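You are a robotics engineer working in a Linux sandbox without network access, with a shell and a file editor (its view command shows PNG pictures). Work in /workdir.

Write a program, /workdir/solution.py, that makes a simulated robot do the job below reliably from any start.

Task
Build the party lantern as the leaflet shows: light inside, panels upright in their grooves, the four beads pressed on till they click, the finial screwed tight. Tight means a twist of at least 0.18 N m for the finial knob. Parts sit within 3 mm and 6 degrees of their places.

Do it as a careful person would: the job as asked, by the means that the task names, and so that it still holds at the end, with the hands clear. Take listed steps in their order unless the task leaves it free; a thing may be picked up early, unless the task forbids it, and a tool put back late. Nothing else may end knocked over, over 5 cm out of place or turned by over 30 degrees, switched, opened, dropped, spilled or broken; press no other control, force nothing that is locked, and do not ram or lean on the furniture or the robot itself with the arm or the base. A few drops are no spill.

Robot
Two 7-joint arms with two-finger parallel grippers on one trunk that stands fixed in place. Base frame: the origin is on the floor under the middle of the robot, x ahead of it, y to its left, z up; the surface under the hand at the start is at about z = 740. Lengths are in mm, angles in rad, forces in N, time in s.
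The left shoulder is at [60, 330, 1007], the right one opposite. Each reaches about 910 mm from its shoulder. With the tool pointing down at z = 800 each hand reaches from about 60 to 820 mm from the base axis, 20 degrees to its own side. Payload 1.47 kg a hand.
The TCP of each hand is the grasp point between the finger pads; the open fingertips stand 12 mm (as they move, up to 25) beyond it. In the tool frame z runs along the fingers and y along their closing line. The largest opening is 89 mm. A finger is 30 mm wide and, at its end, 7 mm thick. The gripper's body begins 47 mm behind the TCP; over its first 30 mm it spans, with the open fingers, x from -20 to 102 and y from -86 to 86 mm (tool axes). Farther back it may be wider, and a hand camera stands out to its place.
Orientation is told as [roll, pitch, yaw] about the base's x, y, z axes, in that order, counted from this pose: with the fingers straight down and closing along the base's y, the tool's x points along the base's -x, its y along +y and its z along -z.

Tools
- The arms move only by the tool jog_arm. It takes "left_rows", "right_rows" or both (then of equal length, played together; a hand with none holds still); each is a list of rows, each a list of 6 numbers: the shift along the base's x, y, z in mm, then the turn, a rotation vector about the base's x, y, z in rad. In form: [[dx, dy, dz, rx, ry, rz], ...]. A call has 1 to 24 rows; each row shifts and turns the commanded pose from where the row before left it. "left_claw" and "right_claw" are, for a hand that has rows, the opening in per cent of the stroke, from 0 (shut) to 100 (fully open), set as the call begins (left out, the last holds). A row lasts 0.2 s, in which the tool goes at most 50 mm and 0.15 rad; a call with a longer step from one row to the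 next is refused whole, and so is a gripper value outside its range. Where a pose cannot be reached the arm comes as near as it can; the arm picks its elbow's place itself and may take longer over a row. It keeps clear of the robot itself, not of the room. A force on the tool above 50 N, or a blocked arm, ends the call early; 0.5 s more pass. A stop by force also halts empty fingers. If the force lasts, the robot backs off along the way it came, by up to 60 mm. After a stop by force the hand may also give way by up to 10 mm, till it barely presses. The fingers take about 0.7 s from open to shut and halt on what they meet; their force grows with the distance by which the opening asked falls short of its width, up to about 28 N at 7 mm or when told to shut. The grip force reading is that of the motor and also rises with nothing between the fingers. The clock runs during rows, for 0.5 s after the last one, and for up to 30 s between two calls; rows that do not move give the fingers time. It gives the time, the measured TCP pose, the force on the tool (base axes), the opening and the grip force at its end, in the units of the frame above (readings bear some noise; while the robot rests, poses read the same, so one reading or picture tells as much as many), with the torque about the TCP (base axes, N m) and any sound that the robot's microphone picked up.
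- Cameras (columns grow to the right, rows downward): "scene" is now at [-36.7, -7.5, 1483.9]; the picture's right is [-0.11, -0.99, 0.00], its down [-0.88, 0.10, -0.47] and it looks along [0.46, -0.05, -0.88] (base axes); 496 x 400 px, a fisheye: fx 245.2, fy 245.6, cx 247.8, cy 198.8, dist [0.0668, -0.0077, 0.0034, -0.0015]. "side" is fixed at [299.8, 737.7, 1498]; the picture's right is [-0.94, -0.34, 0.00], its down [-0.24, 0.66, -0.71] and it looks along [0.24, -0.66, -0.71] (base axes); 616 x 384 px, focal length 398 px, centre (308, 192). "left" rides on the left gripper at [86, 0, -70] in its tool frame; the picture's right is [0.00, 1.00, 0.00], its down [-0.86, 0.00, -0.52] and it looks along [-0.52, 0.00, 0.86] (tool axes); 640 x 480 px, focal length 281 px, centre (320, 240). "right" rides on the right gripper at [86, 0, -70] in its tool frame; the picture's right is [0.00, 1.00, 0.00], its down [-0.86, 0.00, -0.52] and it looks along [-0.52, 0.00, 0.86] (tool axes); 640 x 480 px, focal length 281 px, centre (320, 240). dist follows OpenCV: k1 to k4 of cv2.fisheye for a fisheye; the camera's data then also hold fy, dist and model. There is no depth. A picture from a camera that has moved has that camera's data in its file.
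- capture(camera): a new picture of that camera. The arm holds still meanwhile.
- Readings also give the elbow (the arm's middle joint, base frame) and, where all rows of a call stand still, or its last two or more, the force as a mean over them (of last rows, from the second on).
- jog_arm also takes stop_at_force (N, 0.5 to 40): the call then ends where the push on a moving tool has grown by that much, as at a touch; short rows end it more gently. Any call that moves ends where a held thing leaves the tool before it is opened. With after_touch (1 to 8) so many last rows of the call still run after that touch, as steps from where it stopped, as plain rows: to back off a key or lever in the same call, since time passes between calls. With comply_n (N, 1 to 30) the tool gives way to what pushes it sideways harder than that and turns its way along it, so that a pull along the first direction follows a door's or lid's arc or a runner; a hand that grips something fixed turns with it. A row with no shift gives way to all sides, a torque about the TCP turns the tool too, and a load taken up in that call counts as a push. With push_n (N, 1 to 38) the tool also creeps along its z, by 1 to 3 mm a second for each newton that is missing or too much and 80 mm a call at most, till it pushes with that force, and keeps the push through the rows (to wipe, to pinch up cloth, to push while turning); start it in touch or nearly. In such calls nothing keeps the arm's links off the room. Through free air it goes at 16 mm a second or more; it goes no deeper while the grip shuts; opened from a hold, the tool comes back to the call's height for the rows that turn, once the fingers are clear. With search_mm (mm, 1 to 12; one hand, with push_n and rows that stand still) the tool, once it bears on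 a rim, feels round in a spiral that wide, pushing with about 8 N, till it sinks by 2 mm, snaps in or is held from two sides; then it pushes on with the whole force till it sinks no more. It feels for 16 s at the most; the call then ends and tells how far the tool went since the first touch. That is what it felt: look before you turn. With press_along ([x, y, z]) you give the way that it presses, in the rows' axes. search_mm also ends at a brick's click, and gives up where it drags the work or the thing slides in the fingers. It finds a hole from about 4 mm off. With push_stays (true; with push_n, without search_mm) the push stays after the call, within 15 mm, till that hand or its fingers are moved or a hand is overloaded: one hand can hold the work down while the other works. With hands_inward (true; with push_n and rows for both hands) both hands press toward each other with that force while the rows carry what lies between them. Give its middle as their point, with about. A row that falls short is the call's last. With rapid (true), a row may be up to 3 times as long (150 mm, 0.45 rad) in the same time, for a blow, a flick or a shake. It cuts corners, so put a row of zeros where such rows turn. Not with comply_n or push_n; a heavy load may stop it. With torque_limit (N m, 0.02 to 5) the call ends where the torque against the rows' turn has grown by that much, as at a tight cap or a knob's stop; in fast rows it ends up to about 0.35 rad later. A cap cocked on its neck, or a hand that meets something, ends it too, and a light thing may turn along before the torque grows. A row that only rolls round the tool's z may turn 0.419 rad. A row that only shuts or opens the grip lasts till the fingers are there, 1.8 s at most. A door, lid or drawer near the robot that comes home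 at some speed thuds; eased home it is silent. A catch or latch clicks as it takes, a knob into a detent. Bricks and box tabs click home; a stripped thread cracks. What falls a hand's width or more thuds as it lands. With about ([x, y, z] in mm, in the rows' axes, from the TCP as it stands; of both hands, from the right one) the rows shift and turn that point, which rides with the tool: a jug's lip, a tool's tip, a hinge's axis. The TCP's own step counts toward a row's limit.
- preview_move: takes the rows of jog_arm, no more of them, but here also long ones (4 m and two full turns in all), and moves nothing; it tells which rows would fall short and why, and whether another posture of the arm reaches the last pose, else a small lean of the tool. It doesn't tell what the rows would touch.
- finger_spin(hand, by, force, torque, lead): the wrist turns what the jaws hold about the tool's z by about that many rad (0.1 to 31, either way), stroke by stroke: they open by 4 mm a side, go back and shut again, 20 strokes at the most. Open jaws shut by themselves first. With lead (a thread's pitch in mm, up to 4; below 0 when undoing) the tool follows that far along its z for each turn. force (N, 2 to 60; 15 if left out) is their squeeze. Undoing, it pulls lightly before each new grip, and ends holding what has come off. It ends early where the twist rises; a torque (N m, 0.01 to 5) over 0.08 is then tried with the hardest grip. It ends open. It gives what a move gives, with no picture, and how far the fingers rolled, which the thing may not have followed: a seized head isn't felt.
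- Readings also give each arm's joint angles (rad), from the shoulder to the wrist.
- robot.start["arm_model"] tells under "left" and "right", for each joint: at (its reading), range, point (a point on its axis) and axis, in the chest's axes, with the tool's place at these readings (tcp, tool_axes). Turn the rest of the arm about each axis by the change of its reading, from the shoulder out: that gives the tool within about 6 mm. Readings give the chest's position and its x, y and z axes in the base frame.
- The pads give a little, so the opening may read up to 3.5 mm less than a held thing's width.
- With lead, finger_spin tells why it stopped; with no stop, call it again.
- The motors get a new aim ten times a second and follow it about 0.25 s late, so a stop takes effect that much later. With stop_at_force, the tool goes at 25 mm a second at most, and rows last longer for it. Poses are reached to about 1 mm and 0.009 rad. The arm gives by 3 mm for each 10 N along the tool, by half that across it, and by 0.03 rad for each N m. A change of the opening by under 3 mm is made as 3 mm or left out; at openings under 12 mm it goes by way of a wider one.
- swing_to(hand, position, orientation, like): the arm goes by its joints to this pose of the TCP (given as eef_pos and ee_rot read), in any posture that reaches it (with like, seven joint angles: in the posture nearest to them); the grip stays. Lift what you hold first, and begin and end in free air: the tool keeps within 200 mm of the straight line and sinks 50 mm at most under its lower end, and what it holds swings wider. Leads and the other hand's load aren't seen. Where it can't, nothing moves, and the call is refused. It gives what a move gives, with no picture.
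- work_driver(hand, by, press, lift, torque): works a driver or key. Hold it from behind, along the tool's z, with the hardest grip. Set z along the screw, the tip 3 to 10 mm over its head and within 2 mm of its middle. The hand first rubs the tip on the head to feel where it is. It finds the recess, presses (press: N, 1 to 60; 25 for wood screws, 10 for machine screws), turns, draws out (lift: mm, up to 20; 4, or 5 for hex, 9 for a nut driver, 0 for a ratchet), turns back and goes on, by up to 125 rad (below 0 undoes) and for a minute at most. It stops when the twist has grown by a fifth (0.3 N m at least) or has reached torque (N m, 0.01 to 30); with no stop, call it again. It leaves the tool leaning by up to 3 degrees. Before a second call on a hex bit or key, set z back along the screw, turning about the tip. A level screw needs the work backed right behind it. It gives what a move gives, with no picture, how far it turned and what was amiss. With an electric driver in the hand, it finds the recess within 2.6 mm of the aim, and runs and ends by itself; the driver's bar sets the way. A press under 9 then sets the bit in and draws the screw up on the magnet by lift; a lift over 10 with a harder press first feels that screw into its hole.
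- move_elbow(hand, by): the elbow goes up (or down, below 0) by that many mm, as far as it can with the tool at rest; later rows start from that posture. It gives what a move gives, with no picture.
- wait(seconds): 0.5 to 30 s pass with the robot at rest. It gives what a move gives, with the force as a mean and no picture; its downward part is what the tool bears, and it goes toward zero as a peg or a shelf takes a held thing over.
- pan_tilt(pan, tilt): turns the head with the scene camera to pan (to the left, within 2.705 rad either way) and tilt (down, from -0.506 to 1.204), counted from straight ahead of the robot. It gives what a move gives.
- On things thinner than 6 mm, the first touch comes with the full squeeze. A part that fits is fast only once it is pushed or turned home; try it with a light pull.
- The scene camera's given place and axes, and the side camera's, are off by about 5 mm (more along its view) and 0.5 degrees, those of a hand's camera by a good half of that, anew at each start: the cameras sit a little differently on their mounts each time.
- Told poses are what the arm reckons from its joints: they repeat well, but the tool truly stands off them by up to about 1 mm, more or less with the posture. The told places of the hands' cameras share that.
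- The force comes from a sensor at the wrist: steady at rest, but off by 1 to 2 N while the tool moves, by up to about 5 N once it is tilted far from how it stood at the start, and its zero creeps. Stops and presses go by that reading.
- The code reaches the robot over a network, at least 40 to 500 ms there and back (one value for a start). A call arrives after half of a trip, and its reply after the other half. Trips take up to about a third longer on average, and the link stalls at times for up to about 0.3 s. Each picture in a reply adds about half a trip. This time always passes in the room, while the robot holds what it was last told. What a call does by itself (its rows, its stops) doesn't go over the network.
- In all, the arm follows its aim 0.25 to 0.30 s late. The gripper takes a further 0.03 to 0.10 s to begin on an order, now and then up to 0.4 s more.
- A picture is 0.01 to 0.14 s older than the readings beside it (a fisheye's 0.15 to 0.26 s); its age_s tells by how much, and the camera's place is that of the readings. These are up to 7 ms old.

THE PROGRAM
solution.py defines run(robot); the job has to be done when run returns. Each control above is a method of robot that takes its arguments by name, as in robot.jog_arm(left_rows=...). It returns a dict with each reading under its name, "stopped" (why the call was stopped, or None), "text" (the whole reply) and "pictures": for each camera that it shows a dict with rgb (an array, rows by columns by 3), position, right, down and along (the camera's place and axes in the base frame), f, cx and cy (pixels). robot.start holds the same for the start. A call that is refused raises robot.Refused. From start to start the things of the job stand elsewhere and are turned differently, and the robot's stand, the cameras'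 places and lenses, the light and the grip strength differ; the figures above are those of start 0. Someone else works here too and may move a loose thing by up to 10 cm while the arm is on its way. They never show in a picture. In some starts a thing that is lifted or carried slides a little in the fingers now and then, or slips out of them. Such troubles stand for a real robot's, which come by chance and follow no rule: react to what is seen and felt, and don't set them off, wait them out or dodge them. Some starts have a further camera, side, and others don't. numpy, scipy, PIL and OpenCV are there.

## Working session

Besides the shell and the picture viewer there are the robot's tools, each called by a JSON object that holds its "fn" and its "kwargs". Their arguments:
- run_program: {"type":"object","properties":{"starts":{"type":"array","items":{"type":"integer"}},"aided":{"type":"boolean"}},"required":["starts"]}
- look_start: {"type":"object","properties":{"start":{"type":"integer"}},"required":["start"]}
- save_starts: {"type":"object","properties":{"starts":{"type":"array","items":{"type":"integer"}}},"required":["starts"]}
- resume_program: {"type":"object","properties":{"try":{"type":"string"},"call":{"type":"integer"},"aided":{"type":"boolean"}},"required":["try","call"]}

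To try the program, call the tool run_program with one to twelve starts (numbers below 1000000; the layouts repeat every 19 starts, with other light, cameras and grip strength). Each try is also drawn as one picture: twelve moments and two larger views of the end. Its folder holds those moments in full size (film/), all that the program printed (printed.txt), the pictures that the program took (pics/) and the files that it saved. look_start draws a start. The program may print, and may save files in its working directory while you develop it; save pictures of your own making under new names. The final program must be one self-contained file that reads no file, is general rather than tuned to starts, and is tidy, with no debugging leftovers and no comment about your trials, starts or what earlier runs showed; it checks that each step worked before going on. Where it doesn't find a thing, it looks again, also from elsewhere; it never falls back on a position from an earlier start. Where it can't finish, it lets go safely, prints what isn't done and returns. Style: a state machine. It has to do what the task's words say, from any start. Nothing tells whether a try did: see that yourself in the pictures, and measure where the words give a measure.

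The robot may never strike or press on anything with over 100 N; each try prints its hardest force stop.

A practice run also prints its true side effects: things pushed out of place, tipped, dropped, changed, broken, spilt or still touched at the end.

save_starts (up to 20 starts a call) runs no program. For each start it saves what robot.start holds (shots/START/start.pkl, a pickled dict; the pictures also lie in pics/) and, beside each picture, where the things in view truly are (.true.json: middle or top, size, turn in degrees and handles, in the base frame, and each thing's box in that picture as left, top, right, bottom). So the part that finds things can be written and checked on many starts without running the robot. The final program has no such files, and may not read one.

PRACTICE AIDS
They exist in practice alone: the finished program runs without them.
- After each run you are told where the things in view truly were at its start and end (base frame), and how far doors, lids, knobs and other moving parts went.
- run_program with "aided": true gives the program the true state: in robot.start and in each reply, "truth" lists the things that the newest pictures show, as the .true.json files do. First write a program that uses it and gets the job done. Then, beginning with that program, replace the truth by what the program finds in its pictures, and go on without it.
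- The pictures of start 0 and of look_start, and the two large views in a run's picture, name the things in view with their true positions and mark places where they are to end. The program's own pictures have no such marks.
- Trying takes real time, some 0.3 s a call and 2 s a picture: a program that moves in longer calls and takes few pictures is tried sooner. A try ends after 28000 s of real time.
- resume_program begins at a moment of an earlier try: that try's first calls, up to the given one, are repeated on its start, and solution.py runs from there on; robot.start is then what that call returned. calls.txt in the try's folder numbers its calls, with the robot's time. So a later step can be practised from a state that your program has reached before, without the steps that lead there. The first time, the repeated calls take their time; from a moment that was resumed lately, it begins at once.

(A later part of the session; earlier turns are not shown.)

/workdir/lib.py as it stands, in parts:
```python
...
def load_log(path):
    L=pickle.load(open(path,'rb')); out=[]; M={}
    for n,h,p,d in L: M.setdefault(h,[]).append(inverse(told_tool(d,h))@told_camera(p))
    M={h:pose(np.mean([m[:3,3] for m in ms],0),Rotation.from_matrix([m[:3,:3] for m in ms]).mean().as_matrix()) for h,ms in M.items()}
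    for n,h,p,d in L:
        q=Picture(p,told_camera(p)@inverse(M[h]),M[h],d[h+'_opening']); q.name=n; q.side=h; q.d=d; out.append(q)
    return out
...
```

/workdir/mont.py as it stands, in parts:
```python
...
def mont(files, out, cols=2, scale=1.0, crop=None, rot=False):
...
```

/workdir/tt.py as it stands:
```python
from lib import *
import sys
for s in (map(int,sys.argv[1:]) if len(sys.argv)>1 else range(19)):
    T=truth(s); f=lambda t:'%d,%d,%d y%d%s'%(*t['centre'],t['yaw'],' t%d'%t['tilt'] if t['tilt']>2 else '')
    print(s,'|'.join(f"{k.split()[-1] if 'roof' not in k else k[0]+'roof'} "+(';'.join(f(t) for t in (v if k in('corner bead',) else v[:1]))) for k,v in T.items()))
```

```bash
cd /workdir && python3 tt.py && cat explore_base.py solution.py && ls start0/pics runs/005_start9 runs/005_start9/pics | head -60
```

```text
0 base 542,142,822 y-88|light 373,-258,768 y118 t23|post 408,293,804 y-88|panel 402,423,799 y-88|frame 586,-42,755 y-88|lroof 420,-36,804 y82|sroof 666,-240,761 y-86 t12|bead 351,305,759 y140;439,371,759 y-100;322,382,749 y68 t90
1 base 435,17,822 y-89|light 317,-345,772 y-120|post 301,169,804 y-89|panel 296,299,799 y-89|frame 478,-167,755 y-89|lroof 289,-192,804 y-95|sroof 458,-361,762 y176|bead 230,244,759 y90;311,135,759 y160;222,60,749 y-90 t90
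2 base 450,51,822 y179|light 359,-343,769 y-137 t27|post 360,205,804 y-90|panel 359,335,799 y-90|frame 528,-135,755 y-90|lroof 363,-145,804 y-90|sroof 625,-326,760 y50 t7|bead 344,257,759 y-161;279,113,750 y32;277,189,750 y100
3 base 435,16,822 y-90|light 286,-380,768 y-84 t20|post 306,171,804 y-90|panel 304,301,799 y-90|frame 463,-191,755 y80|lroof 280,-172,804 y19|sroof 451,-346,762 y6|bead 422,216,759 y59;236,81,759 y95;320,84,759 y-87
4 base 487,3,822 y28|light 459,-374,772 y82|post 375,156,804 y-90|panel 373,286,799 y-90|frame 544,-184,755 y-90|lroof 353,-220,804 y85|sroof 568,-347,762 y75|bead 314,19,759 y106;315,111,759 y-26;318,243,759 y-139
5 base 440,-50,822 y-90|light 224,-388,768 y93 t21|post 310,105,804 y-90|panel 309,235,799 y-90|frame 478,-235,755 y-90|lroof 313,-245,804 y-90|sroof 699,-380,753 y103|bead 395,145,759 y70;227,234,750 y-151;266,171,759 y-4
6 base 542,35,822 y178|light 414,-312,772 y-164|post 418,207,804 y-90|panel 417,337,799 y-90|frame 584,-133,755 y-90|lroof 379,-130,804 y-90|sroof 625,-303,762 y40|bead 333,157,749 y90 t90;437,125,759 y-179;490,247,759 y-1
7 base 440,-50,822 y-90|light 244,-383,772 y25|post 310,105,804 y-90|panel 309,235,799 y-90|frame 499,-222,755 y85|lroof 310,-265,804 y171|sroof 550,-372,762 y-103|bead 275,161,759 y-14;229,162,750 y112;266,100,759 y98
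8 base 389,-23,822 y7|light 418,-406,769 y7 t29|post 296,143,804 y-91|panel 296,273,799 y-91|frame 459,-199,755 y-91|lroof 294,-207,804 y-91|sroof 624,-334,753 y-62|bead 367,104,759 y55;274,-100,759 y16;237,159,759 y56
9 base 491,2,822 y-90|light 381,-299,772 y-15|post 361,157,804 y-90|panel 360,287,799 y-90|frame 529,-183,755 y-90|lroof 364,-193,804 y-90|sroof 598,-337,762 y84|bead 295,-80,759 y63;494,203,759 y170;387,-100,759 y142
10 base 640,0,822 y-90|light 491,-346,772 y-95|post 510,155,804 y-90|panel 509,285,799 y-90|frame 656,-229,755 y-91|lroof 484,-187,804 y85|sroof 738,-387,761 y-121 t9|bead 461,335,759 y25;460,133,759 y81;429,-42,749 y87 t90
11 base 494,17,822 y-23|light 371,-299,772 y2|post 360,155,804 y-90|panel 359,285,799 y-90|frame 525,-204,755 y-90|lroof 372,-187,804 y-90|sroof 679,-394,753 y146|bead 276,-16,750 y176;311,296,759 y-32;326,113,759 y-69
12 base 516,133,822 y-77|light 325,-209,768 y-166 t21|post 410,255,804 y-90|panel 409,385,799 y-90|frame 606,-63,755 y-170|lroof 413,-95,804 y-90|sroof 590,-293,760 y17 t8|bead 451,474,759 y-144;364,209,759 y23;549,294,759 y17
13 base 513,22,822 y82|light 414,-345,772 y-93|post 414,165,804 y-89|panel 411,295,799 y-89|frame 589,-171,755 y-89|lroof 424,-184,804 y-89|sroof 663,-375,761 y104 t9|bead 379,141,759 y-145;330,-9,750 y174;361,211,759 y-84
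14 base 427,26,822 y-90|light 328,-293,772 y84|post 295,180,804 y-90|panel 293,310,799 y-90|frame 466,-159,755 y-90|lroof 301,-170,804 y-90|sroof 539,-340,762 y-81|bead 286,23,759 y-176;391,143,759 y165;285,229,759 y145
15 base 583,10,822 y87|light 571,-362,772 y-70|post 465,120,804 y-90|panel 464,250,799 y-90|frame 652,-208,755 y172|lroof 465,-230,804 y-90|sroof 678,-369,762 y21|bead 379,150,750 y-34;486,322,759 y2;475,-77,759 y-179
16 base 580,83,822 y-92|light 397,-210,772 y148|post 455,242,804 y-92|panel 458,372,799 y-92|frame 612,-103,755 y-92|lroof 447,-108,804 y-92|sroof 643,-309,761 y152 t8|bead 439,-13,759 y122;398,82,759 y63;495,189,759 y-43
17 base 453,88,822 y178|light 412,-297,772 y-70|post 358,211,804 y-88|panel 352,341,799 y-88|frame 537,-123,755 y-88|lroof 343,-162,804 y-176|sroof 578,-288,762 y-100|bead 317,275,759 y-137;294,60,759 y-93;404,266,759 y104
18 base 436,32,822 y-21|light 322,-323,772 y-13|post 310,155,804 y-90|panel 309,285,799 y-90|frame 518,-163,755 y1|lroof 283,-174,804 y-90|sroof 519,-369,762 y168|bead 307,364,759 y-122;286,263,759 y4;227,184,750 y123
import numpy as np, pickle, math, time
from scipy.spatial.transform import Rotation as Rot
R0=np.diag([-1.,1.,-1.])
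def Rof(rpy): return Rot.from_euler('xyz',rpy).as_matrix()@R0
def Rz(a): return Rot.from_rotvec([0,0,a]).as_matrix()
def Ry(a): return Rot.from_rotvec([0,a,0]).as_matrix()
class A:
    def __init__(s,robot): s.r=robot; s.last=robot.start; s.log=[]
    def pose(s,h): return np.array(s.last[h+'_eef_pos']),Rof(s.last[h+'_ee_rot'])
    def go(s,h,p,R,claw=None,v=45,w=0.14,**k):
        p0,Ra=s.pose(h); d=np.array(p)-p0; rv=Rot.from_matrix(R@Ra.T).as_rotvec()
        n=max(1,int(math.ceil(max(np.linalg.norm(d)/v,np.linalg.norm(rv)/w))))
        rows=[list(d/n)+list(rv/n)]*n
        t=time.time()
        while rows:
            kw={h+'_rows':rows[:24]}; kw.update(k)
            if claw is not None: kw[h+'_claw']=claw
            s.last=s.r.jog_arm(**kw); rows=rows[24:]
            if s.last['stopped']: break
        p1,R1=s.pose(h)
        print('go',h,np.round(p,1),'err',np.round(p1-p,1),np.round(Rot.from_matrix(R1@R.T).as_rotvec(),3),s.last['stopped'],s.last['clock'],'rt %.1f'%(time.time()-t), s.last[h+'_joint angles'])
    def still(s,h,claw=None,n=1):
        kw={h+'_rows':[[0]*6]*n}
        if claw is not None: kw[h+'_claw']=claw
        s.last=s.r.jog_arm(**kw)
        print('still',s.last[h+'_eef_pos'],s.last[h+'_opening'],s.last[h+'_gripper_force'],s.last['clock'])
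    def cap(s,h,name):
        t=time.time()
        c=s.r.capture(camera=h); s.log.append((name,h,c['pictures'][h],{k:v for k,v in s.last.items() if k not in('pictures',)}))
        print('cap',name,'rt %.1f'%(time.time()-t))
        return c
    def view(s,h,target,dist,rpy,name,off=(0,0)):
        R=Rof(rpy); al=R@np.array([-.517,0,.856]); dn=R@np.array([-.856,0,-.517]); 
        cam=np.array(target)-al*dist+dn*off[0]
        s.go(h,cam-R@np.array([86,0,-70.]),R); s.cap(h,name)
    def save(s): pickle.dump(s.log,open('log.pkl','wb'))
import numpy as np, pickle, math, time
from scipy.spatial.transform import Rotation as Rot
R0=np.diag([-1.,1.,-1.])
def Rof(rpy): return Rot.from_euler('xyz',rpy).as_matrix()@R0
def Rz(a): return Rot.from_rotvec([0,0,a]).as_matrix()
def Ry(a): return Rot.from_rotvec([0,a,0]).as_matrix()
class A:
    def __init__(s,robot): s.r=robot; s.last=robot.start; s.log=[]
    def pose(s,h): return np.array(s.last[h+'_eef_pos']),Rof(s.last[h+'_ee_rot'])
    def go(s,h,p,R,claw=None,v=45,w=0.14,**k):
        p0,Ra=s.pose(h); d=np.array(p)-p0; rv=Rot.from_matrix(R@Ra.T).as_rotvec()
        n=max(1,int(math.ceil(max(np.linalg.norm(d)/v,np.linalg.norm(rv)/w))))
        rows=[list(d/n)+list(rv/n)]*n
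        t=time.time()
        while rows:
            kw={h+'_rows':rows[:24]}; kw.update(k)
            if claw is not None: kw[h+'_claw']=claw
            s.last=s.r.jog_arm(**kw); rows=rows[24:]
            if s.last['stopped']: break
        p1,R1=s.pose(h)
        if s.last['stopped'] or np.abs(p1-p).max()>3: print('go',h,np.round(p,1),np.round(p1-p,1),s.last['stopped'],s.last['clock'])
    def still(s,h,claw=None,n=1):
        kw={h+'_rows':[[0]*6]*n}
        if claw is not None: kw[h+'_claw']=claw
        s.last=s.r.jog_arm(**kw)

    def cap(s,h,name):
        t=time.time()
        c=s.r.capture(camera=h); s.log.append((name,h,c['pictures'][h],{k:v for k,v in s.last.items() if k not in('pictures',)}))

        return c
    def view(s,h,target,dist,rpy,name,off=(0,0)):
        R=Rof(rpy); al=R@np.array([-.517,0,.856]); dn=R@np.array([-.856,0,-.517]); 
        cam=np.array(target)-al*dist+dn*off[0]
        s.go(h,cam-R@np.array([86,0,-70.]),R); s.cap(h,name)
    def save(s): pickle.dump(s.log,open('log.pkl','wb'))
def run(robot):
    a=A(robot); h='left'; p,R=a.pose(h); out=open('out.txt','w')
    rng=np.random.default_rng(1); cmd=[p.copy(),R.copy()]
    def raw(tag,rows,**k):
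        rows=[list(map(float,r))+[0]*(6-len(r)) for r in rows]
        for r in rows: cmd[0]=cmd[0]+r[:3]; cmd[1]=Rot.from_rotvec(r[3:]).as_matrix()@cmd[1]
        t=a.last['clock']; a.last=robot.jog_arm(left_rows=rows,**k); p1,R1=a.pose(h)
        print(tag,np.round(p1-cmd[0],1),np.round(Rot.from_matrix(R1@cmd[1].T).as_rotvec()*1000).astype(int),'%.1f'%(a.last['clock']-t),file=out,flush=True)
    raw('zero',[[0,0,0]])
    for target in ([480,60,1000],[400,200,980],[560,100,1010]):
        d=np.array(target)-cmd[0]; raw('big',[[*(d/7),0,0,.1]]*7)
        raw('still',[[0,0,0]]*2)
        raw('updown2',[[0,0,2],[0,0,-2]])
        raw('updown4',[[0,0,4],[0,0,0],[0,0,-4]])
        raw('down2',[[0,0,-2]])
        raw('down1.2',[[0,0,-1.2]])
        for k in range(3):
            e=rng.normal(size=2)*.5; raw('corr+ud',[[*e,2.5],[0,0,-2.5]])
        raw('rock',[[0,0,0,0,0,.03],[0,0,0,0,0,-.03]])
        raw('slow',[[0,0,-1]]*5)
        raw('slow2',[[0,0,-2]]*5,stop_at_force=5)
        raw('slow5',[[0,0,-5]]*3,stop_at_force=5)
        for k in range(3): raw('x.4',[[.4,0,0]])
runs/005_start9:
calls.txt
film
film.png
log.pkl
pics
printed.txt
solution.py

runs/005_start9/pics:
000_left.json
000_left.png
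000_right.json
000_right.png
000_scene.json
000_scene.png
000_side.json
000_side.png
004_left.json
004_left.png
006_left.json
006_left.png
010_left.json
010_left.png
014_right.json
014_right.png
017_right.json
017_right.png
021_right.json
021_right.png
023_right.json
023_right.png
026_right.json
026_right.png
028_right.json
028_right.png
036_right.json
036_right.png
038_right.json
038_right.png
043_right.json
043_right.png
046_left.json
046_left.png
048_left.json
048_left.png
051_left.json
051_left.png
052_right.json
052_right.png
063_right.json
063_right.png
066_right.json
066_right.png
071_right.json
071_right.png
073_left.json
073_left.png
076_left.json
076_left.png
```

View /workdir/start0/pics/000_side.png

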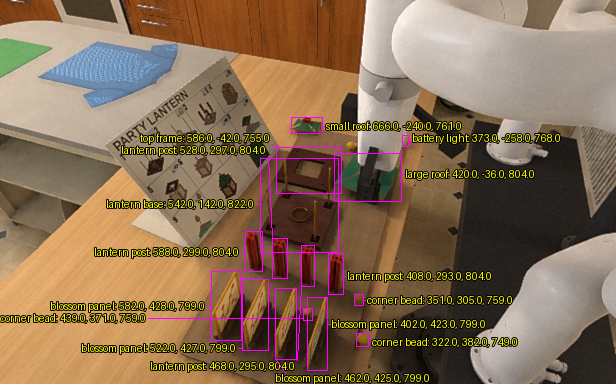

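View /workdir/start0/pics/000_scene.png

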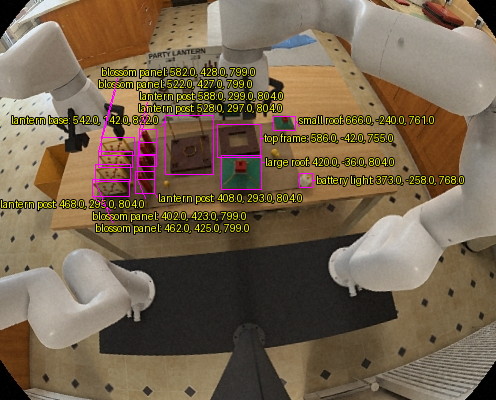

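```bash
cd /workdir && python3 -c "
from lib import *
P=load_log('runs/005_start9/log.pkl')
print([(i,p.name,p.side) for i,p in enumerate(P)])
ims=[np.ascontiguousarray(p.rgb.astype('u1')[::-1,::-1]) for p in P]
for im,p in zip(ims,P): cv2.putText(im,p.name,(5,30),0,1,(255,255,0),2)
mont(ims[:24],'v/m.png',6,0.5)
"
```

```text
[(0, 'base', 'left'), (1, 'base', 'left'), (2, 'base', 'left'), (3, 'base', 'right'), (4, 'base', 'right'), (5, 'finial', 'right'), (6, 'finial', 'right'), (7, 'finial', 'right'), (8, 'finial', 'right'), (9, 'lroof_over', 'right'), (10, 'lroof_at', 'right'), (11, 'lroof_held', 'right'), (12, 'lroof_show', 'left'), (13, 'lroof_show', 'left'), (14, 'lroof_show', 'left'), (15, 'lroof_held', 'right'), (16, 'sroof_over', 'right'), (17, 'sroof_at', 'right'), (18, 'sroof_held', 'right'), (19, 'sroof_show', 'left'), (20, 'sroof_show', 'left'), (21, 'sroof_show', 'left'), (22, 'sroof_held', 'right'), (23, 'light_over', 'right'), (24, 'light_at', 'right'), (25, 'light_held', 'right'), (26, 'light_show', 'left'), (27, 'light_show', 'left'), (28, 'light_show', 'left'), (29, 'light_held', 'right'), (30, 'frame_over', 'right'), (31, 'frame_at', 'right'), (32, 'frame_held', 'right'), (33, 'frame_show', 'left'), (34, 'frame_show', 'left'), (35, 'frame_show', 'left'), (36, 'frame_held', 'right'), (37, 'post_over', 'left'), (38, 'post_at', 'left'), (39, 'post_held', 'left'), (40, 'post_show', 'right'), (41, 'post_show', 'right'), (42, 'post_show', 'right'), (43, 'post_held', 'left'), (44, 'panel_over', 'left'), (45, 'panel_at', 'left'), (46, 'panel_held', 'left'), (47, 'panel_show', 'right'), (48, 'panel_show', 'right'), (49, 'panel_show', 'right'), (50, 'panel_held', 'left'), (51, 'bead_over', 'left'), (52, 'bead_at', 'left'), (53, 'bead_held', 'left'), (54, 'bead_show',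 'right'), (55, 'bead_show', 'right'), (56, 'bead_show', 'right'), (57, 'bead_held', 'left')]
```

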